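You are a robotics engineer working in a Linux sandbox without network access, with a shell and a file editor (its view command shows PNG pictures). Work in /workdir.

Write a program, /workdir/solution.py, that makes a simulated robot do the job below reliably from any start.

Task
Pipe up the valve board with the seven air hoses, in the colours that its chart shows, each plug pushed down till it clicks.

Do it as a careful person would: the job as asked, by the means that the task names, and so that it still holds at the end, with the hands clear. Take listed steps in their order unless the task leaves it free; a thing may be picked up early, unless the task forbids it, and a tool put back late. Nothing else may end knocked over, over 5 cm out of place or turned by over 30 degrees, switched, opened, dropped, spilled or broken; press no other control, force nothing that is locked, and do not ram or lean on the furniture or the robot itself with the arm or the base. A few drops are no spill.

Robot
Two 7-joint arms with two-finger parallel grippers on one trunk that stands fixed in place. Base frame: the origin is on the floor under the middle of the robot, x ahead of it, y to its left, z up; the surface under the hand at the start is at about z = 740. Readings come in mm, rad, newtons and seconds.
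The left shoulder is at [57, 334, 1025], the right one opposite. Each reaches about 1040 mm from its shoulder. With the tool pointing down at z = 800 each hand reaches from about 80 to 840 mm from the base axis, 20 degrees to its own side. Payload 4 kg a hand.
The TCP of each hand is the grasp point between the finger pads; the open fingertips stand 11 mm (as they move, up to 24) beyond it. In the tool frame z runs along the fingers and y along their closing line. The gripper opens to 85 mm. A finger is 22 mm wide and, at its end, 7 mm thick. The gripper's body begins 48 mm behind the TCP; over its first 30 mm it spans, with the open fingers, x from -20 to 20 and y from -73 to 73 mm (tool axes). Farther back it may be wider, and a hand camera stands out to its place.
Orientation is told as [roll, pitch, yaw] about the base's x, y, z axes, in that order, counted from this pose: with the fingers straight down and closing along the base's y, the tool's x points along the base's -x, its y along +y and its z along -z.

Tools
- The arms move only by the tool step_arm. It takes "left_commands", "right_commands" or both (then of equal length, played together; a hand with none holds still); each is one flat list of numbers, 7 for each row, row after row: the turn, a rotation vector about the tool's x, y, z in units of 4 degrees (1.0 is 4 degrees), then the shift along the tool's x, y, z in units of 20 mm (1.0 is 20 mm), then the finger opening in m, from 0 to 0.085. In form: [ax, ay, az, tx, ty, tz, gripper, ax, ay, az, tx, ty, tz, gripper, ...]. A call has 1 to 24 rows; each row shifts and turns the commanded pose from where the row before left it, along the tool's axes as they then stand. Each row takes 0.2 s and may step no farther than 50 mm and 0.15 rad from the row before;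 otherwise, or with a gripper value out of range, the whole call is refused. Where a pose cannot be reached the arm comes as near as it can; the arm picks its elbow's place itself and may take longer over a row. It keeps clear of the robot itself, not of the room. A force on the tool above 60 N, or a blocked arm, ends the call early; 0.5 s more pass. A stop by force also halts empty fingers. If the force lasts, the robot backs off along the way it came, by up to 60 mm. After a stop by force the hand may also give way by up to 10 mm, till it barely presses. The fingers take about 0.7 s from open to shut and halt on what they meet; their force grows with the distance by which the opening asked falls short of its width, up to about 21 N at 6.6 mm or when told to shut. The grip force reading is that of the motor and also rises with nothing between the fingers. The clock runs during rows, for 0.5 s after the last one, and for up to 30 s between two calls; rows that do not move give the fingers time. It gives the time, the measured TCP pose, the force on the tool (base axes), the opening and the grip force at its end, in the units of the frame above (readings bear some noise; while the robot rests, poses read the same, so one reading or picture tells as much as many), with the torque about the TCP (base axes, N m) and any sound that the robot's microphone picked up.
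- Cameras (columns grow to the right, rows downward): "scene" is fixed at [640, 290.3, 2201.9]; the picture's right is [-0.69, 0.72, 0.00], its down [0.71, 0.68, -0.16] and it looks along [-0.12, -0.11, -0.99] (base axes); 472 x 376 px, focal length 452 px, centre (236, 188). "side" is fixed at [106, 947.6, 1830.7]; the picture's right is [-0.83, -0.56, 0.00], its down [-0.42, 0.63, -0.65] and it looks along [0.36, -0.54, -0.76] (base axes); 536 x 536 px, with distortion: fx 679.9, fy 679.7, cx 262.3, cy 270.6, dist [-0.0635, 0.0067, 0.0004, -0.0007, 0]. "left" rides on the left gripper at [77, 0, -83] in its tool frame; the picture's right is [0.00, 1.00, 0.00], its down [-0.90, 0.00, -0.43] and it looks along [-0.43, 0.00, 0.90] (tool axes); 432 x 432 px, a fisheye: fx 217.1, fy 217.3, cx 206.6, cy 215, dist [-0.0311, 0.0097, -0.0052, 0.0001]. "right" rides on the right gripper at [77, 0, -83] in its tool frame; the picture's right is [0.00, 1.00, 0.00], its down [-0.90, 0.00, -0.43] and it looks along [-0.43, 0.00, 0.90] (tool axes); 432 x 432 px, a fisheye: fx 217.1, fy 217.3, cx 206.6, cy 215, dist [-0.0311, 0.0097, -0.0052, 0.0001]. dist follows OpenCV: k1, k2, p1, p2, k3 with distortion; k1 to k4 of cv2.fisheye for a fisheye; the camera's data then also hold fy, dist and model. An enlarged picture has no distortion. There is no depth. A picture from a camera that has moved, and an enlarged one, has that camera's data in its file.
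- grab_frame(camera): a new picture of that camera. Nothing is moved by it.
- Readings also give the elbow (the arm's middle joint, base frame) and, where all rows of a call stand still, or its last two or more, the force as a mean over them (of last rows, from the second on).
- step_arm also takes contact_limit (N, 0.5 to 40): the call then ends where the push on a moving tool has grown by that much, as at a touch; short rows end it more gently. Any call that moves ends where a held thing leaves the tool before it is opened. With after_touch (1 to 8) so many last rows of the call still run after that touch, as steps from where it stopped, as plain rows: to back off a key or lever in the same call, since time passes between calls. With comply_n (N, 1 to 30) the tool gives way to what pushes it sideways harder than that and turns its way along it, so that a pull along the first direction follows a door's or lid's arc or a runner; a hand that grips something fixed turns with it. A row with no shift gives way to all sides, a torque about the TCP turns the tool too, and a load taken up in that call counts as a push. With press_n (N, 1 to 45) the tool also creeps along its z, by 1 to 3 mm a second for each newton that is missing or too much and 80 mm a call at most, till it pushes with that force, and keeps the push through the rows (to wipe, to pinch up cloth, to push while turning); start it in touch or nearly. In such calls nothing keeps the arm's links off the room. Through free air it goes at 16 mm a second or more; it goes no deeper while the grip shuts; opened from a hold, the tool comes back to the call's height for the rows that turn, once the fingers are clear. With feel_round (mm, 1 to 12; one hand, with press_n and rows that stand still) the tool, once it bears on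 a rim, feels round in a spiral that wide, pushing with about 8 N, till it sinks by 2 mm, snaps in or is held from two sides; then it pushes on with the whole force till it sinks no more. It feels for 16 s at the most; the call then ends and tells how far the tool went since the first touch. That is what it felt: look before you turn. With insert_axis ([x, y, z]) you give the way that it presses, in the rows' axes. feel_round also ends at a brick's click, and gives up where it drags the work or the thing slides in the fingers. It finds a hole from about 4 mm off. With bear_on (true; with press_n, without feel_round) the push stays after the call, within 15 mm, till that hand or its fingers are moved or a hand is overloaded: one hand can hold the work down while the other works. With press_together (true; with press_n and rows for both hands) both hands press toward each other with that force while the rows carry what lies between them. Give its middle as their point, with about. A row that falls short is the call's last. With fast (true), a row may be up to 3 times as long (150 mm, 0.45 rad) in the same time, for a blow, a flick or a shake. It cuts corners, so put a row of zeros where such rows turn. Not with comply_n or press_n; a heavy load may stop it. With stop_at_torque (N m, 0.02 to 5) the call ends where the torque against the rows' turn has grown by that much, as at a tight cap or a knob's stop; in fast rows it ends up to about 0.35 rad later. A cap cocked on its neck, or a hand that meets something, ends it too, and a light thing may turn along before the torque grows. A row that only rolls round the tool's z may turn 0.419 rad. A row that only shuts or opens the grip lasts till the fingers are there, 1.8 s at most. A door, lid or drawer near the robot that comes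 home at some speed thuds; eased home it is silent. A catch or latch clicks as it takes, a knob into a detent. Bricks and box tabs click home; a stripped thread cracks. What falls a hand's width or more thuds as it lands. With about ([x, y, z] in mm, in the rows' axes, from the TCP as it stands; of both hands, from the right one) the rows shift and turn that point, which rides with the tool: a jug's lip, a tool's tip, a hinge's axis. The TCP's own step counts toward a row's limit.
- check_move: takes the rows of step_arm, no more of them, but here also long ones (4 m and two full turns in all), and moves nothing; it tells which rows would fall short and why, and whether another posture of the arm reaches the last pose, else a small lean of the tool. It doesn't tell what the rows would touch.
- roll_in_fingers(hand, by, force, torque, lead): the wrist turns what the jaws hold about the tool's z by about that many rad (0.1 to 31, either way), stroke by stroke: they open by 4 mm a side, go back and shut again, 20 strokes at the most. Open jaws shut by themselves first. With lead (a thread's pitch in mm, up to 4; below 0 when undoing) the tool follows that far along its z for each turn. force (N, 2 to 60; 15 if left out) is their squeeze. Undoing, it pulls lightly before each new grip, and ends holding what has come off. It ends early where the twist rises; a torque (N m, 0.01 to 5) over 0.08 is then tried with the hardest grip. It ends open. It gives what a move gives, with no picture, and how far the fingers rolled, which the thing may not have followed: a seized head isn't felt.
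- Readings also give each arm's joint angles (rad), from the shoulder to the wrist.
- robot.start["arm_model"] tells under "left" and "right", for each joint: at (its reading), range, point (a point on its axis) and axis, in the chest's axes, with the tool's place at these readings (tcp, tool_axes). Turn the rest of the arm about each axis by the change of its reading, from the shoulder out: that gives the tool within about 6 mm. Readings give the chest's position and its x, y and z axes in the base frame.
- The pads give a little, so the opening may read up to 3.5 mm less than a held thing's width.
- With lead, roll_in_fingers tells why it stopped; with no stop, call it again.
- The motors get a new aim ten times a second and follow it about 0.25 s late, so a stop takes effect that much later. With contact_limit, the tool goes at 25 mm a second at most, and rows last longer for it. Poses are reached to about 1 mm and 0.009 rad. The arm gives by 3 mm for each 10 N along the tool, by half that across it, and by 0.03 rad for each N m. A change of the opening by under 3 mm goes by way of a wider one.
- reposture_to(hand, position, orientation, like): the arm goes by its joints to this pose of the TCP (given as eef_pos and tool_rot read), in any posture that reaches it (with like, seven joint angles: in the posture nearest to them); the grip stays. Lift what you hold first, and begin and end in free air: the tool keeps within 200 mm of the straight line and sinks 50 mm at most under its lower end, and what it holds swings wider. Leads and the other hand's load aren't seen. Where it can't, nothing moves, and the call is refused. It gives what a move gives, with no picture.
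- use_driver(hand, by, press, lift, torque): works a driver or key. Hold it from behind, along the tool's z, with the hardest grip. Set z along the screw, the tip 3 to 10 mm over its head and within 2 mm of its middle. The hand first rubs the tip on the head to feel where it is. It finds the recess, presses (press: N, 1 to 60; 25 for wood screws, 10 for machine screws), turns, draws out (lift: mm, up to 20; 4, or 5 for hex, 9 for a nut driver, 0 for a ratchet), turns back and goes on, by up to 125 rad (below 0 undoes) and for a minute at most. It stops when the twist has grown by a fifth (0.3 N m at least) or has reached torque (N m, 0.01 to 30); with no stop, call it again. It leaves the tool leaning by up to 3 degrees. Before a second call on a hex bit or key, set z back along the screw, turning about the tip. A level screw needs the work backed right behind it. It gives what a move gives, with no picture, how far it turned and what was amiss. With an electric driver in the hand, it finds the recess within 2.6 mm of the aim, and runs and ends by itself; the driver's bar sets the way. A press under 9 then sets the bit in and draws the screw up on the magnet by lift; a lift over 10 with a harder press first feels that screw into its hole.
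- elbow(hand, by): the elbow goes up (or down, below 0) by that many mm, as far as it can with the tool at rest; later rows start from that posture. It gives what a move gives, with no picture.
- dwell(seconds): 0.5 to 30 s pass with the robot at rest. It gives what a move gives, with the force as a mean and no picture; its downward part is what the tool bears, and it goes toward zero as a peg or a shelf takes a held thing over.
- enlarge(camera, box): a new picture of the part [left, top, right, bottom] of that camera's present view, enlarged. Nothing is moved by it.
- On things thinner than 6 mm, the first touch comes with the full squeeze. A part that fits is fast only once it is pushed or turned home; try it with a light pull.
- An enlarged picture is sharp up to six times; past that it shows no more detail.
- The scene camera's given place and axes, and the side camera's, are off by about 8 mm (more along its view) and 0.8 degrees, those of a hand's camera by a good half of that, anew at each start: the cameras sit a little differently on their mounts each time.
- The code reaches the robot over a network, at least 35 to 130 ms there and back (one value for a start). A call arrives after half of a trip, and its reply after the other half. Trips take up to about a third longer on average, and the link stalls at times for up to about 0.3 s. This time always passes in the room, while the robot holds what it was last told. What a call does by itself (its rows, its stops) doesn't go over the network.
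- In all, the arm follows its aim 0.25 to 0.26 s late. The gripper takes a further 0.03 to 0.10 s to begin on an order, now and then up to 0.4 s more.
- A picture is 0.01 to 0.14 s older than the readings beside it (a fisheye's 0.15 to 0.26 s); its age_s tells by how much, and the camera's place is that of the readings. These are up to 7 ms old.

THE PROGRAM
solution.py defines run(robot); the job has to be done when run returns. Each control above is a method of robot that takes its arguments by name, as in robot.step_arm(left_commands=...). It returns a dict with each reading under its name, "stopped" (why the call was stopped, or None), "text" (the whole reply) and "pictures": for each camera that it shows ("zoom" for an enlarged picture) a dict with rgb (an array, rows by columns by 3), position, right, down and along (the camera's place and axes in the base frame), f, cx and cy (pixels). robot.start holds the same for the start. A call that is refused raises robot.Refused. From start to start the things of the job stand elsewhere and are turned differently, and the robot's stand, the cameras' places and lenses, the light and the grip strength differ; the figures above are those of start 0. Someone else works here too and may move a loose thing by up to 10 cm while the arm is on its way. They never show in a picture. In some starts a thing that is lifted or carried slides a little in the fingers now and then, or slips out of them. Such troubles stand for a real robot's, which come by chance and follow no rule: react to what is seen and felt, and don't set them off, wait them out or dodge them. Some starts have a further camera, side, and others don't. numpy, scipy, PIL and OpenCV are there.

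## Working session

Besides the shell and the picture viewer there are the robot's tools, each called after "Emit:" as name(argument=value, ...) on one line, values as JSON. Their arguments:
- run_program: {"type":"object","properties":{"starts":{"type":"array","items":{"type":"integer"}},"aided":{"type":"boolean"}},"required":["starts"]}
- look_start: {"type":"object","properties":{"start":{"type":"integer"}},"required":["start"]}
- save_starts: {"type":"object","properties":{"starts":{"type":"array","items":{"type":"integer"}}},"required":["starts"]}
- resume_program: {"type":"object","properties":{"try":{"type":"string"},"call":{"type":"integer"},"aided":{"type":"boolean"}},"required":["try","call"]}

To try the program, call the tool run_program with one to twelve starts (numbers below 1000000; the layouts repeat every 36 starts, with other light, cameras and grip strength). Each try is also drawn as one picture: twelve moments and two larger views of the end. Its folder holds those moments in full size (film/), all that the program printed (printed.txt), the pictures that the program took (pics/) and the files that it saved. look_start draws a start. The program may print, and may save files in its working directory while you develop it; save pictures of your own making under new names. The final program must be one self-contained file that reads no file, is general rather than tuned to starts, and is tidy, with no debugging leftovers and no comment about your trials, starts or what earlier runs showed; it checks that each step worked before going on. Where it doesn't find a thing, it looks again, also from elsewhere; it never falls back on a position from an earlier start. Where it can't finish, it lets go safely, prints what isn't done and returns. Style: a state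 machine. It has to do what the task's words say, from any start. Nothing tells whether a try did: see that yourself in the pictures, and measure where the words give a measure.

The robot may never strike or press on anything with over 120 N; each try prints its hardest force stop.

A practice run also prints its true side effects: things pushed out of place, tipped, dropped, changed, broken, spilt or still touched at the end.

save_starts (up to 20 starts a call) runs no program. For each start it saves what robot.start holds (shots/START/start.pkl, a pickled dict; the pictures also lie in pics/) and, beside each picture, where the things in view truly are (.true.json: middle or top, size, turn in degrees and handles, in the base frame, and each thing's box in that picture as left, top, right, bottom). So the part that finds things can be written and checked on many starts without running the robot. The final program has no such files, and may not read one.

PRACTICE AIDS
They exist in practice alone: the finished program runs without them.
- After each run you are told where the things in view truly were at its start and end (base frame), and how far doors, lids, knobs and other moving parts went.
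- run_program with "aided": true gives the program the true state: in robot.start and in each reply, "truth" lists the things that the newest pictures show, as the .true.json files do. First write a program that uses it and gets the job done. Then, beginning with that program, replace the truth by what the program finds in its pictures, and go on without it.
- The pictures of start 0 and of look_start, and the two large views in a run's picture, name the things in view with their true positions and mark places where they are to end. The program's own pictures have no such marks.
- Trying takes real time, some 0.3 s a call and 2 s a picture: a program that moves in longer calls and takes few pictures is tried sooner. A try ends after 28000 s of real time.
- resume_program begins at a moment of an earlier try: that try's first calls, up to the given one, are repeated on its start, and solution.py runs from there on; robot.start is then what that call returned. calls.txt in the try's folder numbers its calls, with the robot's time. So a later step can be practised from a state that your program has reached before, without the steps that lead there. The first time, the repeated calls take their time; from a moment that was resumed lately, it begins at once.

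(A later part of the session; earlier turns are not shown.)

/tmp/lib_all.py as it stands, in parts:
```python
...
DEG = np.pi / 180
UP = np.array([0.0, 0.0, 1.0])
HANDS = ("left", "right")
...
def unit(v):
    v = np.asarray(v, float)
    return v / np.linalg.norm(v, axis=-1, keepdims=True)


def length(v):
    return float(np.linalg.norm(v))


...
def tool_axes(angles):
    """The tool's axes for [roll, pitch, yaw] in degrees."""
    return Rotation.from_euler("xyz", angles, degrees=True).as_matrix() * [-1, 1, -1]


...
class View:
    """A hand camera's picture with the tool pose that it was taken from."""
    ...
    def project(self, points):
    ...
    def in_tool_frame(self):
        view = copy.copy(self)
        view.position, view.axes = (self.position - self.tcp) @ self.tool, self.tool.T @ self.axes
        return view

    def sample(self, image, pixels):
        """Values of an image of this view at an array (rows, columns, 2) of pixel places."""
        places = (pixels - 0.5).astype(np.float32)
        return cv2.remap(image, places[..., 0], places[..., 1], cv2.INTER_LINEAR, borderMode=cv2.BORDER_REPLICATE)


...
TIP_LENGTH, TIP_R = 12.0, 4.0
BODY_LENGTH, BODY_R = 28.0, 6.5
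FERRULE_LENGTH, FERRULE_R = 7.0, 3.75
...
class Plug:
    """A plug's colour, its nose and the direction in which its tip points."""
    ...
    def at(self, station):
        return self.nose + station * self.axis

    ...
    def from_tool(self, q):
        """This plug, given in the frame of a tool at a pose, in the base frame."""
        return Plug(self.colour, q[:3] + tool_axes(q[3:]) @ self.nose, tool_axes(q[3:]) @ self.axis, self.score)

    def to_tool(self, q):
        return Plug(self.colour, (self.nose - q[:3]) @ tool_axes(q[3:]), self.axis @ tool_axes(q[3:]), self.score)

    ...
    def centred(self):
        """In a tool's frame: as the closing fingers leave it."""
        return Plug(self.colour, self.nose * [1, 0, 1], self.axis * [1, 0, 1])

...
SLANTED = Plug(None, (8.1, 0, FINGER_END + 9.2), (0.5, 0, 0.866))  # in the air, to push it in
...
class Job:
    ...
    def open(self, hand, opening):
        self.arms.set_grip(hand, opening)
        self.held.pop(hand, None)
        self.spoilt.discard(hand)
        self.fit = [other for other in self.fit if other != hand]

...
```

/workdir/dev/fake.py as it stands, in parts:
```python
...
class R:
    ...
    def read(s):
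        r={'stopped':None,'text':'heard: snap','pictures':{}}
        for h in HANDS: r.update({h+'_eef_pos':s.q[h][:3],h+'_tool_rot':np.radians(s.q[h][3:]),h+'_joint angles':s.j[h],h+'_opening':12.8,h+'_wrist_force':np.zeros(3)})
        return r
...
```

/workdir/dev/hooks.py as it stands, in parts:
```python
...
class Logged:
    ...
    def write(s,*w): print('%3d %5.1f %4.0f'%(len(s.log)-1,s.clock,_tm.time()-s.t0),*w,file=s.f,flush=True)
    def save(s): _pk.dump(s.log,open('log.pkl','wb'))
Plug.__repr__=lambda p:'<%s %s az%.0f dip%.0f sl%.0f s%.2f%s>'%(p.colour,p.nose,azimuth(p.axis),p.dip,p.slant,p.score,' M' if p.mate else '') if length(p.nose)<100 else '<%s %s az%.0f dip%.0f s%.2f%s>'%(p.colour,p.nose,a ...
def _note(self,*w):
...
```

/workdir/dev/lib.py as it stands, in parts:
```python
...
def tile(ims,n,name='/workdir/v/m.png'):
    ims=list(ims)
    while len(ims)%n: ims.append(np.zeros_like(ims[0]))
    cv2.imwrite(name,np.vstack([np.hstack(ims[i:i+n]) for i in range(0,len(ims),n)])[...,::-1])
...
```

View /workdir/v/m.png

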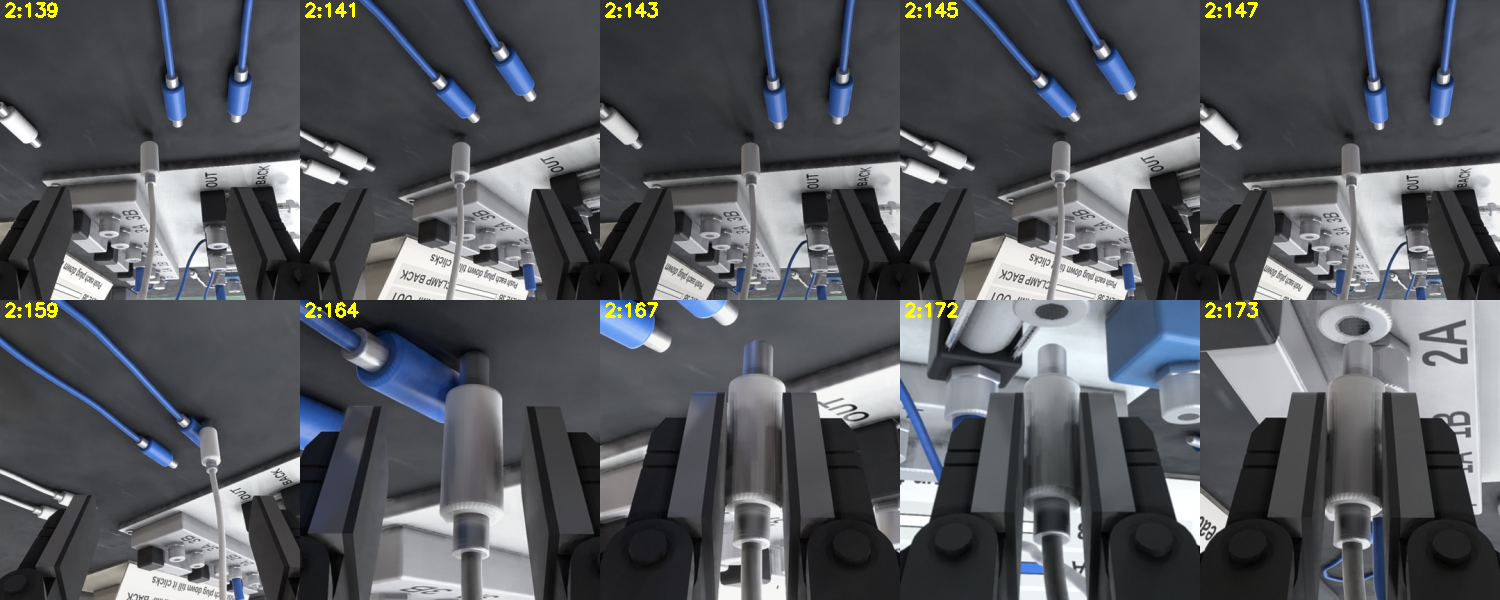

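```bash
cd /workdir && python3 - <<'P'
import pickle,cv2,numpy as np
ims=[]
for run,ns in (('024_start2',(43,70,113,172,185,200)),):
    L=pickle.load(open('runs/%s/log.pkl'%run,'rb'))
    for n in ns:
        im=L[n][2]['pictures']['zoom']['rgb']; h,w=im.shape[:2]
        ims.append(im[int(h*.08):int(h*.95),int(w*.33):int(w*.7)])
print(im.shape,L[n][2]['pictures']['zoom']['f'])
cv2.imwrite('v/m.png',np.hstack(ims)[...,::-1])
P
```

```text
(432, 432, 3) 857.0
```

View /workdir/v/m.png

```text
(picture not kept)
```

```bash
cd /workdir && cat dev/ed.py && cat > dev/h1.py <<'P'
from lib import *
import glob
# gather in-hand pictures: zoom taken while that hand's opening reads a plug
def gather(runs):
    out=[]
    for run in runs:
        L=pickle.load(open(run+'/log.pkl','rb')); S=pickle.load(open(run+'/states.pkl','rb'))
        if not S: continue
        st=pickle.loads(S[-1][2])['d']; mount=st['arms']['d']['mount']; last=L[0][2]
        for n,(name,k,r) in enumerate(L):
            if 'left_eef_pos' in r: last=r
            if name=='enlarge' and k['camera'] in HANDS and 11<last[k['camera']+'_opening']<15 and r.get('truth'):
                h=k['camera']; v=View(r['pictures']['zoom'],last[h+'_eef_pos'],mount[h])
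                q=np.r_[last[h+'_eef_pos'],np.degrees(last[h+'_tool_rot'])]
                T=[t for t in r['truth'] if 'plug' in t['name']]
                if not T: continue
                t=min(T,key=lambda t:length(t['centre']-q[:3]))
                if length(t['centre']-q[:3])<45 and q[4]<-10: out.append((run[-11:],n,h,v,q,t))
    return out
if __name__=='__main__':
    D=gather(sorted(glob.glob('/workdir/runs/019*')+glob.glob('/workdir/runs/02*')))
    print(len(D)); print(D[0][5]); pickle.dump(D,open('/tmp/inhand.pkl','wb'))
P
cd dev && python3 h1.py
```

```text
def sub(f,a,b,n=1):
    f='/workdir/src/'+f; t=open(f).read(); assert a in t,(f,a); open(f,'w').write(t.replace(a,b,n))
def between(f,a,b,new):
    f='/workdir/src/'+f; t=open(f).read(); i=t.index(a); j=t.index(b,i) if b else len(t); open(f,'w').write(t[:i]+new+t[j:])
42
{'name': 'blue hose plug', 'centre': [505.0, 304.0, 833.0], 'size': [13.0, 13.0, 47.0], 'yaw': 139.0, 'tilt': 0, 'foot_top_z': [810.0, 857.0]}
```

```bash
cd /workdir/dev && cat > h2.py <<'P'
from lib import *
import sys
RIMS = ((TIP_LENGTH, 3.8), (0, 6.3), (-BODY_LENGTH, 6.3), (-BODY_LENGTH, FERRULE_R), (-BODY_LENGTH - FERRULE_LENGTH, 3.6))
SIDES = ((4, 10.5, TIP_R), (-13, -2, BODY_R), (-26, -15, BODY_R), (-34, -30, FERRULE_R))
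def held_edges():
    """Points along a plug's edges and their outward normals, as station, toward the eye and sideways."""
    angles = np.linspace(-1.1, 1.1, 9); zero=0*angles
    edges = [(np.c_[zero + s, r * np.cos(angles), r * np.sin(angles)], np.c_[zero + 1, zero, zero]) for s, r in RIMS]
    edges += [(np.c_[np.linspace(a, b, 9), zero + r * r / 130, zero + sign * r], np.c_[zero, zero, zero + sign]) for a, b, r in SIDES for sign in (-1, 1)]
    return np.array(edges).swapaxes(0, 1)
def edge_scores(view, image, states, gap):
    points, normals = held_edges()
    slant = states[:, 3] * DEG
    frames = np.stack([np.c_[np.sin(slant), 0 * slant, np.cos(slant)], np.c_[np.cos(slant), 0 * slant, -np.sin(slant)], np.tile([0, 1, 0], (len(slant), 1))], axis=1)
    inner, outer = (view.sample(image, view.project(states[:, None, :3] + (points + k * normals).reshape(-1, 3) @ frames)) for k in (-gap, gap))
    steps = np.linalg.norm((inner - outer).reshape(len(states), len(points), -1, 3).mean(axis=2), axis=2)
    share=steps / (steps + 0.12)
    return share[:, :5].mean(axis=1)*0.65+0.35*share[:, 5:].mean(axis=1),share
def fit_held(view, guess, spread, free):
    """spread: how far to search; free: prior"""
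    rng=np.random.default_rng(0)
    image=np.log(view.rgb.astype(np.float32)+20)
    scale=view.f/length(guess.middle-view.position)
    sight=unit(guess.middle-view.position); across=np.array([sight[2],0,-sight[0]])
    def states(x):
        slant=guess.slant+x[:,3]; axis=np.c_[np.sin(slant*DEG),0*slant,np.cos(slant*DEG)]
        middle=guess.middle+x[:,:1]*across+x[:,1:2]*sight+x[:,2:3]*[0,1,0]
        return np.c_[middle+14*axis,slant]
    x=np.array([(a,d,0,s) for a in np.arange(-10,10.1,0.5) for s in np.arange(-30,20.1,2.5) for d in (-8,-4,0,4,8)])
    for gap,keep in ((0.5,40),(0.35,20),(0.25,10),(0.2,5),(0.2,1)):
        blurred=cv2.GaussianBlur(image,(0,0),0.6*gap*scale)
        sc,sh=edge_scores(view,blurred,states(x),gap); tot=sc-free(states(x))
        o=np.argsort(-tot)[:keep]; best=x[o]
        x=np.vstack([best,(best[:,None]+rng.normal(size=(keep,1500//keep,4))*np.array([0.7,4,0.5,4])*gap).reshape(-1,4)])
    s=states(best)[0]
    return Plug(guess.colour,s[:3],[np.sin(s[3]*DEG),0,np.cos(s[3]*DEG)],sc[o[0]]),sh[o[0]]
if __name__=='__main__':
  D=pickle.load(open('/tmp/inhand.pkl','rb')); E=[]
  for run,n,h,v,q,t in D:
    t0=time.time(); vt=v.in_tool_frame()
    p,sh=fit_held(vt,SLANTED,None,lambda s:0*s[:,0])
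    b=p.from_tool(q); d=(t['centre']-[0,0,1.2]-b.at(-11.5))@tool_axes(q[3:])
    sight=unit(p.middle-vt.position); E.append(d@sight)
    print(run,n,h[0],t['name'][:5],p.nose.round(1),'sl%.0f s%.2f'%(p.slant,p.score),'depth err %.1f across %.1f y %.1f'%(d@sight,d@[sight[2],0,-sight[0]],d[1]),'tilt %d/%.0f'%(t['tilt'],90-b.dip),'%.1fs'%(time.time()-t0))
P
python3 h2.py
```

```text
Traceback (most recent call last):
  File "/workdir/dev/h2.py", line 42, in <module>
    b=p.from_tool(q); d=(t['centre']-[0,0,1.2]-b.at(-11.5))@tool_axes(q[3:])
                         ~~~~~~~~~~~^~~~~~~~~~
TypeError: unsupported operand type(s) for -: 'list' and 'list'
```

```bash
cd /workdir/dev && sed -i "s/t\['centre'\]-\[0,0,1.2\]/np.array(t['centre'])-[0,0,1.2]/" h2.py && python3 h2.py
```

```text
019_start13 48 r blue  [ 6.   0.2 34.8] sl33 s0.71 depth err -5.7 across 1.4 y 0.1 tilt 0/6 0.2s
019_start13 75 l blue  [ 3.   0.3 37.6] sl34 s0.68 depth err -6.7 across 0.8 y -0.1 tilt 2/6 0.2s
019_start13 78 l blue  [ 6.3  0.4 35.5] sl39 s0.73 depth err -4.2 across -0.0 y -0.3 tilt 1/10 0.2s
019_start13 79 r blue  [ 6.5  0.1 34.6] sl34 s0.69 depth err -5.5 across 0.8 y 0.0 tilt 3/5 0.2s
021_start13 44 r blue  [ 5.6 -0.3 34.7] sl35 s0.70 depth err -3.5 across 1.2 y 0.7 tilt 2/0 0.2s
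021_start13 64 l blue  [ 5.4  0.3 38.3] sl35 s0.68 depth err -5.7 across 0.7 y 0.3 tilt 10/4 0.2s
024_start13 43 r blue  [ 7.4  0.5 31.4] sl31 s0.69 depth err 3.3 across 1.0 y -0.6 tilt 5/6 0.2s
024_start13 75 l blue  [ 7.6  0.8 36.6] sl32 s0.67 depth err -8.7 across 1.0 y -1.1 tilt 11/8 0.2s
/024_start2 43 r blue  [ 5.8  0.6 35.9] sl31 s0.69 depth err -6.0 across 2.3 y -0.7 tilt 12/13 0.2s
/024_start2 62 l blue  [ 6.3  0.6 29.2] sl27 s0.62 depth err 0.7 across 1.5 y -0.1 tilt 11/11 0.2s
/024_start2 69 l blue  [ 5.   0.4 33.5] sl34 s0.70 depth err -4.9 across 1.2 y 0.0 tilt 2/4 0.2s
/024_start2 70 r blue  [ 8.2  0.5 34.1] sl34 s0.70 depth err -4.0 across 1.6 y -0.6 tilt 3/4 0.2s
/024_start2 113 l white [ 6.8  0.2 30.8] sl28 s0.70 depth err 5.1 across 1.4 y -0.4 tilt 10/11 0.2s
/024_start2 167 r white [ 1.7  0.3 34.4] sl23 s0.61 depth err 3.8 across 2.5 y -0.3 tilt 8/11 0.2s
/024_start2 172 l white [ 4.3  0.2 40.1] sl48 s0.68 depth err -6.2 across -0.6 y 0.2 tilt 14/11 0.2s
/024_start2 173 r white [ 5.8  0.1 35.3] sl47 s0.65 depth err 0.2 across -0.2 y 0.3 tilt 2/18 0.2s
/024_start2 179 l white [ 4.   0.3 45.2] sl8 s0.47 depth err -5.3 across -12.0 y 0.1 tilt 23/29 0.2s
/024_start2 185 l white [ 6.4  0.4 33.9] sl46 s0.63 depth err -0.4 across -3.5 y -0.2 tilt 22/10 0.2s
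/024_start2 186 r white [-0.9  0.5 39. ] sl29 s0.67 depth err -3.1 across 1.7 y -0.8 tilt 2/1 0.1s
/024_start2 194 l white [ 7.2  0.4 34.6] sl18 s0.58 depth err 0.9 across -9.6 y -0.8 tilt 62/20 0.2s
/024_start2 200 l white [11.   0.4 25.4] sl56 s0.61 depth err 4.3 across -5.0 y -0.6 tilt 61/19 0.2s
/024_start2 201 r white [-1.3  0.4 41.3] sl36 s0.67 depth err -6.7 across 2.2 y -0.2 tilt 2/8 0.2s
/024_start2 209 l white [ 2.2  0.7 36.2] sl42 s0.59 depth err -7.0 across -4.9 y -0.3 tilt 62/5 0.2s
/024_start2 215 l white [11.4 -0.4 21.4] sl46 s0.62 depth err 10.2 across -2.4 y 0.5 tilt 61/9 0.2s
/024_start2 216 r white [ 0.   0.2 37.7] sl28 s0.64 depth err -1.4 across 1.7 y 0.0 tilt 1/1 0.2s
/024_start2 224 l white [ 3.1  0.2 35.2] sl42 s0.58 depth err -5.1 across -4.9 y -0.1 tilt 62/5 0.2s
/024_start2 230 l white [10.9  0.4 25.4] sl49 s0.60 depth err 5.6 across -5.3 y -0.5 tilt 61/13 0.2s
/024_start2 231 r white [-1.1  0.4 40.1] sl32 s0.66 depth err -5.2 across 0.9 y -0.4 tilt 1/3 0.2s
/024_start2 237 l white [ 2.2  0.2 36. ] sl40 s0.59 depth err -5.9 across -5.0 y 0.2 tilt 62/3 0.2s
/024_start2 243 l white [ 9.4 -0.6 22.9] sl48 s0.63 depth err 6.8 across -2.0 y 1.0 tilt 61/12 0.2s
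/024_start2 244 r white [ 0.3  0.7 37. ] sl27 s0.67 depth err -1.1 across 1.8 y -0.4 tilt 1/2 0.2s
/024_start2 251 l white [ 3.8  0.3 33.8] sl39 s0.59 depth err -3.7 across -4.9 y 0.2 tilt 62/1 0.2s
/024_start5 57 r blue  [ 8.7  0.5 27.1] sl22 s0.63 depth err 10.1 across 1.4 y -0.7 tilt 14/20 0.2s
/024_start5 78 l blue  [ 5.4 -0.7 38.1] sl41 s0.74 depth err -5.5 across -0.1 y 0.5 tilt 4/8 0.2s
/024_start5 83 l blue  [ 5.3 -0.6 38.3] sl40 s0.74 depth err -6.6 across -0.4 y 0.7 tilt 5/5 0.2s
/024_start5 84 r blue  [ 4.5  0.4 39.2] sl45 s0.67 depth err -7.1 across -1.0 y -0.3 tilt 3/11 0.2s
/024_start5 92 l blue  [ 2.7 -0.5 40.3] sl25 s0.44 depth err -6.8 across -1.1 y 0.6 tilt 5/11 0.2s
/024_start5 98 l blue  [ 5.2 -0.5 37.8] sl38 s0.74 depth err -5.9 across -0.3 y 0.1 tilt 4/3 0.2s
/024_start5 99 r blue  [ 3.7  0.4 39.6] sl43 s0.70 depth err -7.0 across -0.9 y -0.1 tilt 3/9 0.2s
/024_start5 106 l blue  [ 2.4 -0.4 40.9] sl26 s0.44 depth err -7.7 across -1.2 y 0.8 tilt 5/10 0.2s
/024_start5 112 l blue  [ 5.2 -0.4 37.2] sl37 s0.73 depth err -5.1 across 0.2 y 0.8 tilt 5/2 0.2s
/024_start5 113 r blue  [ 8.8  0.5 33.1] sl55 s0.66 depth err -1.2 across -1.0 y -0.7 tilt 3/20 0.2s
```

```bash
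cd /workdir/dev && cat > h3.py <<'P'
from h2 import *
D=pickle.load(open('/tmp/inhand.pkl','rb')); ims=[]
for run,n,h,v,q,t in D:
    if (run[-7:],n) in(('start13',48),('start13',78),('_start2',69),('_start2',244),('_start2',216)):
        vt=v.in_tool_frame(); c=np.array(t['centre'])
        p=Plug(None,c-11.5*UP,-UP).to_tool(q).centred()
        pts,_=held_edges(); a=p.axis; fr=np.array([a,[a[2],0,-a[0]],[0,1,0]])
        im=cv2.resize(np.clip(255*(v.rgb/255.)**0.7,0,255).astype(np.uint8),None,fx=2.5,fy=2.5,interpolation=cv2.INTER_CUBIC)
        for u in vt.project(p.nose+pts.reshape(-1,3)@fr)*2.5: cv2.circle(im,(int(u[0]),int(u[1])),1,(255,255,0),-1)
        ims.append(im[60:1000,400:700]); print(run,n,t['tilt'],p.nose)
tile(ims,len(ims))
P
python3 h3.py
```

```text
019_start13 48 0 [ 8.84  0.   30.48]
019_start13 78 1 [ 6.57  0.   32.21]
/024_start2 69 2 [ 7.51  0.   29.71]
/024_start2 216 1 [ 1.77  0.   36.5 ]
/024_start2 244 1 [ 2.13  0.   35.97]
```

View /workdir/v/m.png

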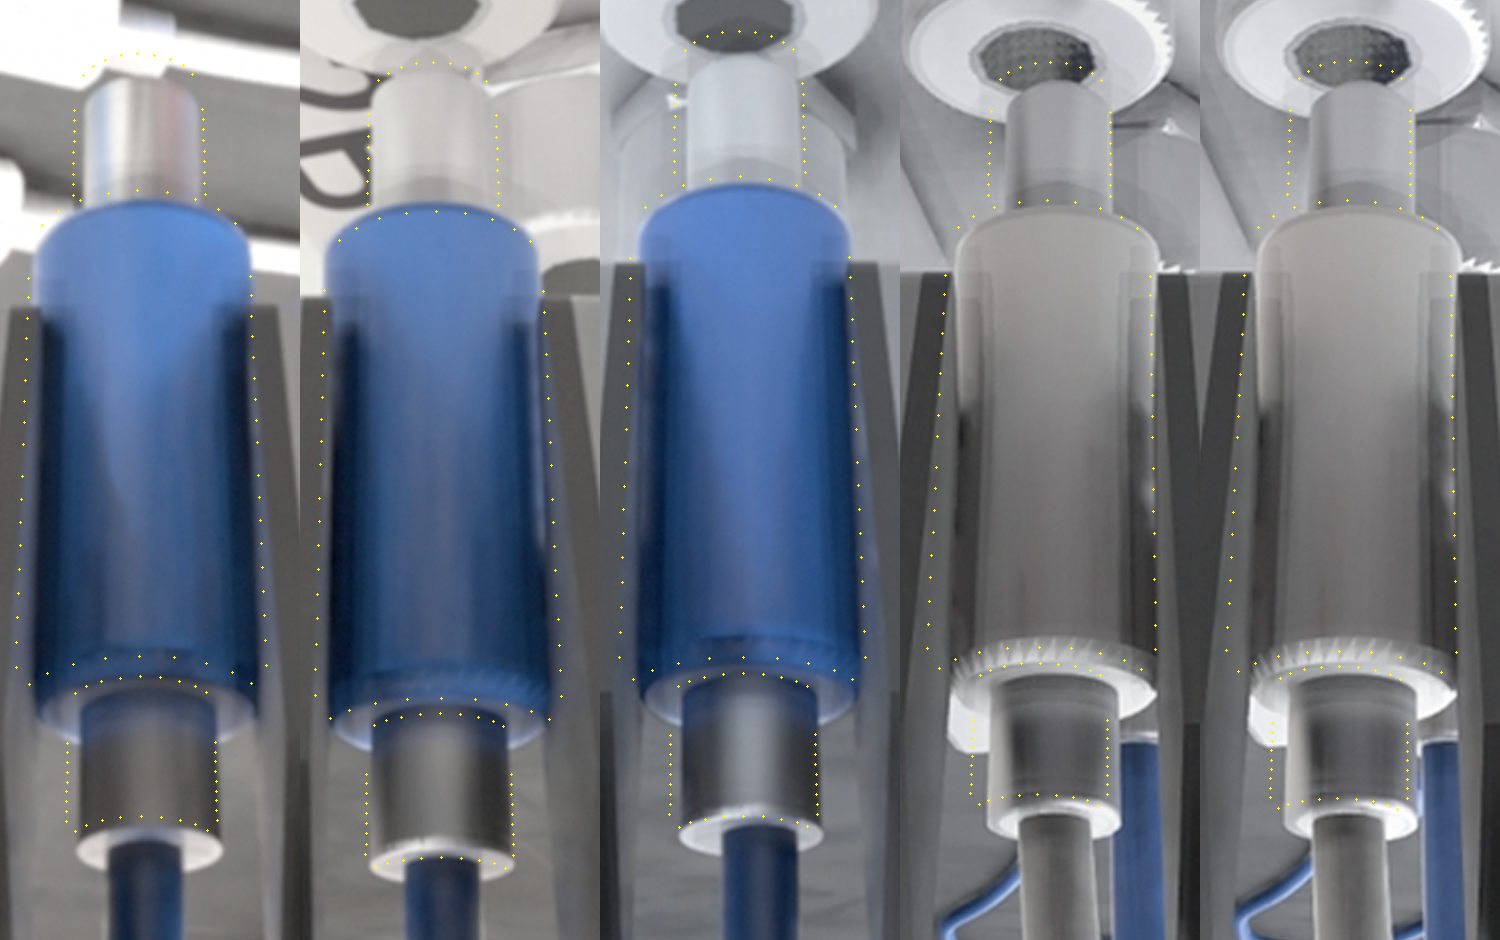

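```bash
cd /workdir/dev && cat > h4.py <<'P'
import h2
from h2 import *
from scipy.optimize import minimize
D=[d for d in pickle.load(open('/tmp/inhand.pkl','rb')) if d[5]['tilt']<=3]
h2.RIMS=[[11.2,3.4],[-0.4,6.3],[-28,5.6],[-28,3.6],[-35,3.5],[-26.8,6.4]]; h2.SIDES=[[4,10,3.5],[-6,-2,6.4],[-26,-15,6.2],[-34,-30,3.55]]
items=[]
for run,n,h,v,q,t in D:
    vt=v.in_tool_frame(); p=Plug(None,np.array(t['centre'])-11.5*UP,-UP).to_tool(q).centred()
    im=cv2.GaussianBlur(np.log(v.rgb.astype(np.float32)+20),(0,0),1.0); s=np.r_[p.nose,p.slant]
    items.append([vt,im,s,s.copy(),max(t['tilt'],0.7)])
rng=np.random.default_rng(0)
for it in range(4):
    for I in items:
        vt,im,s0,s,tl=I
        for sg in (1,0.4,0.15):
            X=s+np.vstack([np.zeros(4),rng.normal(size=(500,4))*np.array([.7,.7,.7,1.5])*sg])
            sc=edge_scores(vt,im,X,0.22)[1].mean(1)-0.01*(((X-s0)/[.6,5,.6,tl])**2).sum(1); s=X[sc.argmax()]
        I[3]=s
    def tot(): return np.mean([edge_scores(I[0],I[1],I[3][None],0.22)[1][0] for I in items],0)
    for k,R in enumerate(h2.RIMS):
        r0=list(R); best=(0,r0)
        for a in np.arange(-.4,.41,.1):
            for b in np.arange(-.3,.31,.15):
                R[:]=r0[0]+a,r0[1]+b; best=max(best,(tot()[k],list(R)))
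        R[:]=best[1]
    for k,R in enumerate(h2.SIDES):
        r0=R[2]; best=(0,r0)
        for b in np.arange(-.3,.31,.05):
            R[2]=r0+b; best=max(best,(tot()[6+2*k:8+2*k].sum(),R[2]))
        R[2]=best[1]
    print(np.array(h2.RIMS).ravel(),np.array(h2.SIDES)[:,2],tot())
print(np.array([I[3]-I[2] for I in items]).round(1).T)
P
python3 h4.py
```

```text
[ 11.4    3.1   -0.6    6.6  -28.2    5.9  -28.     3.6  -34.7    3.35 -26.8    6.1 ] [3.5  6.25 6.   3.55] [0.62 0.51 0.67 0.77 0.8  0.66 0.5  0.58 0.73 0.79 0.79 0.81 0.79 0.82]
[ 11.6    2.8   -0.6    6.75 -28.3    5.9  -28.1    3.75 -34.7    3.35 -26.7    5.95] [3.5  6.25 6.   3.55] [0.63 0.52 0.69 0.77 0.81 0.67 0.5  0.59 0.73 0.78 0.8  0.81 0.8  0.82]
[ 11.8    2.5   -0.6    6.75 -28.3    5.9  -28.1    3.75 -34.7    3.35 -26.7    5.95] [3.5  6.25 6.   3.55] [0.63 0.53 0.69 0.77 0.82 0.66 0.5  0.59 0.73 0.78 0.8  0.81 0.8  0.82]
[ 12.     2.2   -0.6    6.75 -28.3    5.9  -28.1    3.75 -34.7    3.35 -26.7    5.95] [3.5  6.25 6.   3.55] [0.66 0.53 0.7  0.78 0.82 0.67 0.49 0.59 0.74 0.78 0.8  0.81 0.8  0.82]
[[-0.3  0.7  0.4  0.1  0.  -0.2 -0.2  0.1 -0.3 -0.6 -0.1  0.3 -0.2  0.1  0.4  0.3]
 [ 0.3 -0.1 -0.   0.3 -0.3  0.3  0.6  0.5  0.7  0.5  0.7  0.8  0.6  0.8  0.8  0.8]
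 [-0.3  0.3  0.3  0.1  0.2  0.  -0.1 -0.4 -0.3 -0.6 -0.4 -0.1 -0.2  0.2  0.2  0.2]
 [ 0.4  1.3 -0.2 -1.  -0.8 -0.8  1.3  1.4 -0.8  2.3  0.3 -0.1 -0.   0.1  1.   0.6]]
```

```bash
cd /workdir/dev && python3 - <<'P'
t=open('h2.py').read()
import re
t=re.sub(r'RIMS = .*','RIMS = ((11.6, 2.9), (-0.6, 6.6), (-26.7, 6.0), (-28.3, 5.9), (-28.1, 3.7), (-34.7, 3.35))',t)
t=re.sub(r'SIDES = .*','SIDES = ((4, 10, 3.5), (-6, -2, 6.25), (-26, -15, 6.0), (-34, -30, 3.55))',t)
t=t.replace('share[:, :5].mean(axis=1)*0.65+0.35*share[:, 5:]','share[:, :6].mean(axis=1)*0.6+0.4*share[:, 6:]').replace('-[0,0,1.2]','')
open('h2.py','w').write(t)
P
python3 h2.py | cut -c1-110
```

```text
019_start13 48 r blue  [ 8.7  0.3 31.2] sl30 s0.74 depth err -1.3 across 0.0 y 0.0 tilt 0/3 0.2s
019_start13 75 l blue  [ 7.4 -0.1 32. ] sl29 s0.75 depth err 0.9 across -0.7 y 0.3 tilt 2/1 0.2s
019_start13 78 l blue  [ 9.4  0.  31.3] sl35 s0.69 depth err 1.5 across -1.3 y 0.1 tilt 1/5 0.2s
019_start13 79 r blue  [ 8.6  0.3 30.8] sl29 s0.73 depth err -0.8 across -0.2 y -0.1 tilt 3/1 0.2s
021_start13 44 r blue  [ 7.6 -0.2 32.5] sl35 s0.71 depth err -0.9 across -0.2 y 0.6 tilt 2/0 0.2s
021_start13 64 l blue  [ 6.8  0.2 36.2] sl32 s0.71 depth err -2.9 across -0.5 y 0.4 tilt 10/7 0.2s
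024_start13 43 r blue  [ 7.6  0.4 32.4] sl33 s0.73 depth err 1.8 across -0.7 y -0.6 tilt 5/5 0.2s
024_start13 75 l blue  [12.4  0.4 29.5] sl26 s0.74 depth err 0.6 across -0.3 y -0.6 tilt 11/12 0.2s
/024_start2 43 r blue  [10.2  0.7 29.7] sl27 s0.77 depth err 1.8 across 1.0 y -1.0 tilt 12/11 0.2s
/024_start2 62 l blue  [ 6.3  0.4 30.5] sl29 s0.70 depth err -1.3 across -0.2 y 0.3 tilt 11/12 0.2s
/024_start2 69 l blue  [ 7.1  0.3 29.8] sl29 s0.74 depth err -0.1 across 0.2 y 0.1 tilt 2/1 0.2s
/024_start2 70 r blue  [10.5  0.6 30.7] sl31 s0.77 depth err 0.3 across 0.4 y -0.8 tilt 3/1 0.2s
/024_start2 113 l white [ 5.8  0.5 34. ] sl34 s0.76 depth err 0.5 across -0.3 y -0.5 tilt 10/10 0.2s
/024_start2 167 r white [ 1.2  0.7 36.3] sl28 s0.70 depth err 0.8 across 1.1 y -0.6 tilt 8/7 0.2s
/024_start2 172 l white [ 6.7  0.3 36.9] sl44 s0.68 depth err -1.8 across -2.1 y 0.1 tilt 14/7 0.2s
/024_start2 173 r white [ 7.4  0.6 33.6] sl46 s0.69 depth err 2.3 across -1.7 y -0.2 tilt 2/17 0.2s
/024_start2 179 l white [ 3.3  0.3 47.4] sl10 s0.45 depth err -8.2 across -13.5 y 0.2 tilt 23/27 0.2s
/024_start2 185 l white [ 7.4  0.2 32.1] sl41 s0.63 depth err 2.3 across -4.7 y -0.0 tilt 22/5 0.2s
/024_start2 186 r white [ 2.1  0.7 35. ] sl27 s0.74 depth err 1.6 across 0.4 y -1.1 tilt 2/2 0.2s
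/024_start2 194 l white [ 9.3  0.2 31.1] sl16 s0.56 depth err 4.8 across -10.6 y -0.6 tilt 62/21 0.2s
/024_start2 200 l white [11.6  0.3 24.9] sl45 s0.58 depth err 6.9 across -6.4 y -0.6 tilt 61/8 0.2s
/024_start2 201 r white [ 2.1  0.6 36.3] sl31 s0.71 depth err -0.2 across 1.0 y -0.4 tilt 2/3 0.2s
/024_start2 209 l white [ 5.1  0.3 32.5] sl38 s0.56 depth err -1.8 across -6.3 y 0.1 tilt 62/1 0.2s
/024_start2 215 l white [15.1  0.2 26.4] sl22 s0.57 depth err 12.0 across -11.9 y -0.1 tilt 61/15 0.2s
/024_start2 216 r white [ 1.7  0.8 35.8] sl29 s0.73 depth err 0.6 across 0.5 y -0.5 tilt 1/0 0.2s
/024_start2 224 l white [10.3  0.2 30.7] sl18 s0.58 depth err 6.4 across -11.3 y -0.2 tilt 62/19 0.2s
/024_start2 230 l white [13.1 -0.6 23.2] sl51 s0.57 depth err 8.0 across -6.9 y 0.5 tilt 61/14 0.2s
/024_start2 231 r white [ 2.9  0.8 34.5] sl29 s0.72 depth err 1.8 across -0.3 y -0.7 tilt 1/0 0.2s
/024_start2 237 l white [ 4.6  0.4 32.8] sl37 s0.57 depth err -1.6 across -6.3 y -0.0 tilt 62/0 0.2s
/024_start2 243 l white [ 9.4  0.3 25.2] sl41 s0.58 depth err 6.1 across -4.8 y 0.1 tilt 61/4 0.2s
/024_start2 244 r white [ 1.6  0.6 35.9] sl29 s0.71 depth err -0.3 across 0.4 y -0.3 tilt 1/0 0.2s
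/024_start2 251 l white [ 5.6  0.3 32.1] sl43 s0.58 depth err -2.5 across -6.3 y 0.2 tilt 62/6 0.2s
/024_start5 57 r blue  [ 4.9  0.7 35.7] sl32 s0.75 depth err -1.2 across -0.7 y -1.2 tilt 14/13 0.2s
/024_start5 78 l blue  [ 7.5 -0.5 35.3] sl38 s0.73 depth err -2.0 across -1.4 y 0.4 tilt 4/6 0.2s
/024_start5 83 l blue  [ 7.2 -0.5 35.9] sl40 s0.74 depth err -3.8 across -1.8 y 0.6 tilt 5/4 0.2s
/024_start5 84 r blue  [ 7.9  0.9 33.9] sl46 s0.67 depth err -1.5 across -1.8 y -0.7 tilt 3/12 0.2s
/024_start5 92 l blue  [ 2.7 -0.9 41.6] sl28 s0.45 depth err -8.8 across -2.7 y 1.0 tilt 5/8 0.2s
/024_start5 98 l blue  [ 6.9 -0.6 34.5] sl33 s0.74 depth err -1.6 across -1.3 y 0.2 tilt 4/2 0.2s
/024_start5 99 r blue  [ 5.6  0.7 37.2] sl43 s0.69 depth err -4.3 across -2.2 y -0.5 tilt 3/9 0.2s
/024_start5 106 l blue  [ 7.8 -0.5 38.2] sl15 s0.45 depth err -1.3 across -6.4 y 0.9 tilt 5/21 0.2s
/024_start5 112 l blue  [ 7.  -0.6 34.2] sl32 s0.75 depth err -1.2 across -0.9 y 1.0 tilt 5/3 0.2s
/024_start5 113 r blue  [10.1  0.9 31.6] sl51 s0.67 depth err 1.1 across -2.3 y -1.0 tilt 3/16 0.2s
```

```bash
cd /workdir/dev && cat > h5.py <<'P'
from h2 import *
def fit_held(view, guess, unlikely):
    rng=np.random.default_rng(0)
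    image=np.log(view.rgb.astype(np.float32)+20)
    scale=view.f/length(guess.middle-view.position)
    sight=unit(guess.middle-view.position); across=np.array([sight[2],0,-sight[0]])
    def states(x):
        slant=guess.slant+x[:,3]; axis=np.c_[np.sin(slant*DEG),0*slant,np.cos(slant*DEG)]
        middle=guess.middle+x[:,:1]*across+x[:,1:2]*sight+x[:,2:3]*[0,1,0]
        return np.c_[middle+14*axis,slant]
    def rated(x,gap):
        sc,sh=edge_scores(view,cv2.GaussianBlur(image,(0,0),0.6*gap*scale),states(x),gap); return sc,sc-unlikely(states(x)),sh
    x=np.array([(0,0,y,0) for y in np.arange(-1.5,1.51,0.1)])
    y=x[rated(x,0.35)[2][:,6:].sum(1).argmax(),2]
    x=np.array([(a,d,y,s) for a in np.arange(-10,10.1,0.35) for s in np.arange(-26,32.1,2) for d in np.arange(-12,12.1,3)])
    x=x[np.argsort(unlikely(states(x)))[:6000]]
    for gap,keep in ((0.35,60),(0.25,20),(0.2,5),(0.2,1)):
        sc,tot,sh=rated(x,gap)
        o=np.argsort(-tot)[:keep]; best=x[o]
        x=np.vstack([best,(best[:,None]+rng.normal(size=(keep,2400//keep,4))*np.array([0.6,4,0.4,3])*gap).reshape(-1,4)])
    s=states(best)[0]
    return Plug(guess.colour,s[:3],[np.sin(s[3]*DEG),0,np.cos(s[3]*DEG)],sc[o[0]]),sh[o[0]]
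D=pickle.load(open('/tmp/inhand.pkl','rb'))
for run,n,h,v,q,t in D:
    if t['tilt']>30 and n>200: continue
    out=''
    for mode in (0,1):
        t0=time.time(); vt=v.in_tool_frame(); A=tool_axes(q[3:]); tipz=t['centre'][2]-23.5*np.cos(t['tilt']*DEG)
        def unl(s):
            ax=np.c_[np.sin(s[:,3]*DEG),0*s[:,3],np.cos(s[:,3]*DEG)]
            mid=s[:,:3]-14*ax-SLANTED.middle
            c=0.02*np.log1p(((s[:,3]-30)/8)**2)+0.01*np.log1p((mid**2).sum(1)/25)
            return c+(0.03*np.log1p(((q[2]+(s[:,:3]+12*ax)@A[2]-tipz)/1.0)**2) if mode else 0)
        p,sh=fit_held(vt,SLANTED,unl)
        b=p.from_tool(q); d=(np.array(t['centre'])-b.at(-11.5))@A
        sight=unit(p.middle-vt.position)
        out+=' | sl%.0f s%.2f'%(p.slant,p.score)+' d %4.1f a %4.1f'%(d@sight,d@[sight[2],0,-sight[0]])+' tilt %2d/%2.0f'%(t['tilt'],90-b.dip)
    print(run[-2:],'%3d'%n,t['name'][0],out)
print(time.time()-t0)
P
python3 h5.py
```

```text
13  48 b  | sl30 s0.74 d -1.2 a  0.1 tilt  0/ 3 | sl29 s0.74 d -0.7 a  0.1 tilt  0/ 3
13  75 b  | sl29 s0.75 d  0.7 a -0.7 tilt  2/ 1 | sl28 s0.75 d  1.2 a -0.7 tilt  2/ 1
13  78 b  | sl35 s0.69 d  1.2 a -1.4 tilt  1/ 5 | sl34 s0.69 d  2.1 a -1.3 tilt  1/ 4
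13  79 b  | sl30 s0.73 d -1.5 a -0.3 tilt  3/ 0 | sl29 s0.73 d -0.1 a -0.2 tilt  3/ 1
13  44 b  | sl34 s0.71 d  0.1 a -0.2 tilt  2/ 1 | sl33 s0.71 d  0.4 a -0.2 tilt  2/ 1
13  64 b  | sl32 s0.71 d -2.2 a -0.5 tilt 10/ 7 | sl30 s0.69 d  0.5 a -0.4 tilt 10/10
13  43 b  | sl33 s0.73 d  1.9 a -0.7 tilt  5/ 5 | sl33 s0.73 d  2.2 a -0.7 tilt  5/ 5
13  75 b  | sl26 s0.74 d  0.0 a -0.3 tilt 11/12 | sl26 s0.74 d  0.1 a -0.3 tilt 11/12
t2  43 b  | sl27 s0.77 d  1.3 a  1.0 tilt 12/12 | sl29 s0.76 d -0.2 a  0.9 tilt 12/12
t2  62 b  | sl30 s0.70 d -2.7 a -0.3 tilt 11/13 | sl28 s0.69 d -0.2 a -0.2 tilt 11/11
t2  69 b  | sl29 s0.74 d -0.3 a  0.2 tilt  2/ 1 | sl29 s0.74 d -0.3 a  0.2 tilt  2/ 1
t2  70 b  | sl31 s0.77 d  0.0 a  0.4 tilt  3/ 1 | sl31 s0.77 d -0.3 a  0.4 tilt  3/ 1
t2 113 w  | sl30 s0.76 d  5.7 a  0.1 tilt 10/11 | sl34 s0.76 d  0.6 a -0.3 tilt 10/10
t2 167 w  | sl28 s0.70 d  1.0 a  1.0 tilt  8/ 7 | sl29 s0.69 d -0.9 a  1.0 tilt  8/ 5
t2 172 w  | sl23 s0.67 d  1.5 a  1.1 tilt 14/13 | sl23 s0.67 d -1.4 a  0.6 tilt 14/14
t2 173 w  | sl30 s0.70 d  1.5 a  0.3 tilt  2/ 1 | sl31 s0.69 d  0.5 a  0.2 tilt  2/ 2
t2 179 w  | sl24 s0.42 d  6.8 a -7.7 tilt 23/13 | sl34 s0.40 d 15.8 a -3.4 tilt 23/ 2
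t2 185 w  | sl39 s0.62 d  3.3 a -4.6 tilt 22/ 3 | sl48 s0.59 d 10.0 a -2.2 tilt 22/12
t2 186 w  | sl28 s0.74 d  0.8 a  0.4 tilt  2/ 2 | sl29 s0.73 d -0.9 a  0.4 tilt  2/ 1
t2 194 w  | sl33 s0.54 d  3.8 a -13.3 tilt 62/ 4 | sl29 s0.55 d  6.0 a -6.0 tilt 62/ 9
t2 200 w  | sl45 s0.58 d  7.0 a -6.4 tilt 61/ 8 | sl46 s0.58 d  6.8 a -6.4 tilt 61/ 8
t2 201 w  | sl27 s0.72 d  1.0 a  1.6 tilt  2/ 2 | sl29 s0.70 d -1.7 a  1.5 tilt  2/ 0
t2 216 w  | sl34 s0.60 d  7.4 a -0.9 tilt  1/ 5 | sl41 s0.60 d  2.1 a -1.4 tilt  1/12
t2 231 w  | sl28 s0.72 d  2.1 a -0.2 tilt  1/ 1 | sl29 s0.72 d  1.6 a -0.3 tilt  1/ 0
t2 244 w  | sl30 s0.59 d 12.5 a -1.1 tilt  1/ 0 | sl40 s0.61 d  1.9 a -1.2 tilt  1/11
t5  57 b  | sl32 s0.75 d -0.8 a -0.7 tilt 14/13 | sl30 s0.74 d  1.1 a -0.6 tilt 14/14
t5  78 b  | sl30 s0.73 d  1.4 a -0.6 tilt  4/ 4 | sl30 s0.73 d  1.2 a -0.6 tilt  4/ 4
t5  83 b  | sl34 s0.73 d -1.3 a -1.3 tilt  5/ 2 | sl33 s0.72 d  0.0 a -1.3 tilt  5/ 3
t5  84 b  | sl46 s0.67 d -1.1 a -1.8 tilt  3/11 | sl28 s0.63 d  1.7 a -1.0 tilt  3/ 6
t5  92 b  | sl28 s0.45 d -8.1 a -2.7 tilt  5/ 8 | sl27 s0.43 d  2.8 a -1.3 tilt  5/ 8
t5  98 b  | sl33 s0.74 d -1.0 a -1.3 tilt  4/ 2 | sl31 s0.73 d  0.7 a -1.2 tilt  4/ 4
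t5  99 b  | sl39 s0.68 d  3.4 a -1.3 tilt  3/ 5 | sl39 s0.68 d  3.5 a -1.3 tilt  3/ 5
t5 106 b  | sl26 s0.44 d  1.4 a -3.4 tilt  5/10 | sl27 s0.42 d  2.9 a -1.3 tilt  5/ 9
t5 112 b  | sl32 s0.75 d -1.1 a -0.9 tilt  5/ 3 | sl31 s0.74 d  0.6 a -0.9 tilt  5/ 4
t5 113 b  | sl29 s0.64 d  1.0 a -1.1 tilt  3/ 5 | sl29 s0.64 d  1.9 a -1.1 tilt  3/ 6
0.2251296043395996
```

```bash
cd /workdir/dev && python3 - <<'P'
src=open('h5.py').read().split("D=pickle")[0]; exec(src)
D=pickle.load(open('/tmp/inhand.pkl','rb')); ims=[]
for run,n,h,v,q,t in D:
    if (run[-7:],n) in(('_start2',216),('_start5',57),('_start5',84),('_start5',99),('_start5',113)):
        vt=v.in_tool_frame()
        p,sh=fit_held(vt,SLANTED,lambda s:0.02*np.log1p(((s[:,3]-30)/8)**2)+0.01*np.log1p(((s[:,:3]-SLANTED.nose)**2).sum(1)/25))
        pts,_=held_edges(); a=p.axis; fr=np.array([a,[a[2],0,-a[0]],[0,1,0]])
        im=cv2.resize(np.clip(255*(v.rgb/255.)**0.7,0,255).astype(np.uint8),None,fx=2,fy=2,interpolation=cv2.INTER_CUBIC)
        for u in vt.project(p.nose+pts.reshape(-1,3)@fr)*2: cv2.circle(im,(int(u[0]),int(u[1])),1,(255,255,0),-1)
        ims.append(im[50:800,310:570]); print(run,n,t['tilt'],p.nose,p.slant,sh)
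tile(ims,len(ims))
P
```

```text
/024_start2 216 1 [ 7.6  -0.64 30.91] 34.856475808373425 [0.84 0.32 0.67 0.78 0.64 0.77 0.52 0.54 0.2  0.43 0.74 0.51 0.41 0.56]
/024_start5 57 14 [ 5.03  0.75 35.37] 31.552947607991737 [0.61 0.62 0.71 0.74 0.83 0.83 0.73 0.77 0.8  0.74 0.85 0.86 0.72 0.87]
/024_start5 84 3 [ 7.89  0.86 33.79] 45.89419356684676 [0.75 0.74 0.57 0.72 0.55 0.79 0.55 0.36 0.69 0.56 0.55 0.84 0.82 0.86]
/024_start5 99 3 [ 8.68  0.83 31.04] 39.62219404962292 [0.73 0.76 0.68 0.75 0.52 0.65 0.49 0.55 0.7  0.52 0.69 0.84 0.75 0.83]
/024_start5 113 3 [ 5.69  0.79 33.9 ] 29.37704317812411 [0.32 0.71 0.31 0.66 0.76 0.81 0.54 0.59 0.78 0.68 0.66 0.86 0.71 0.86]
```

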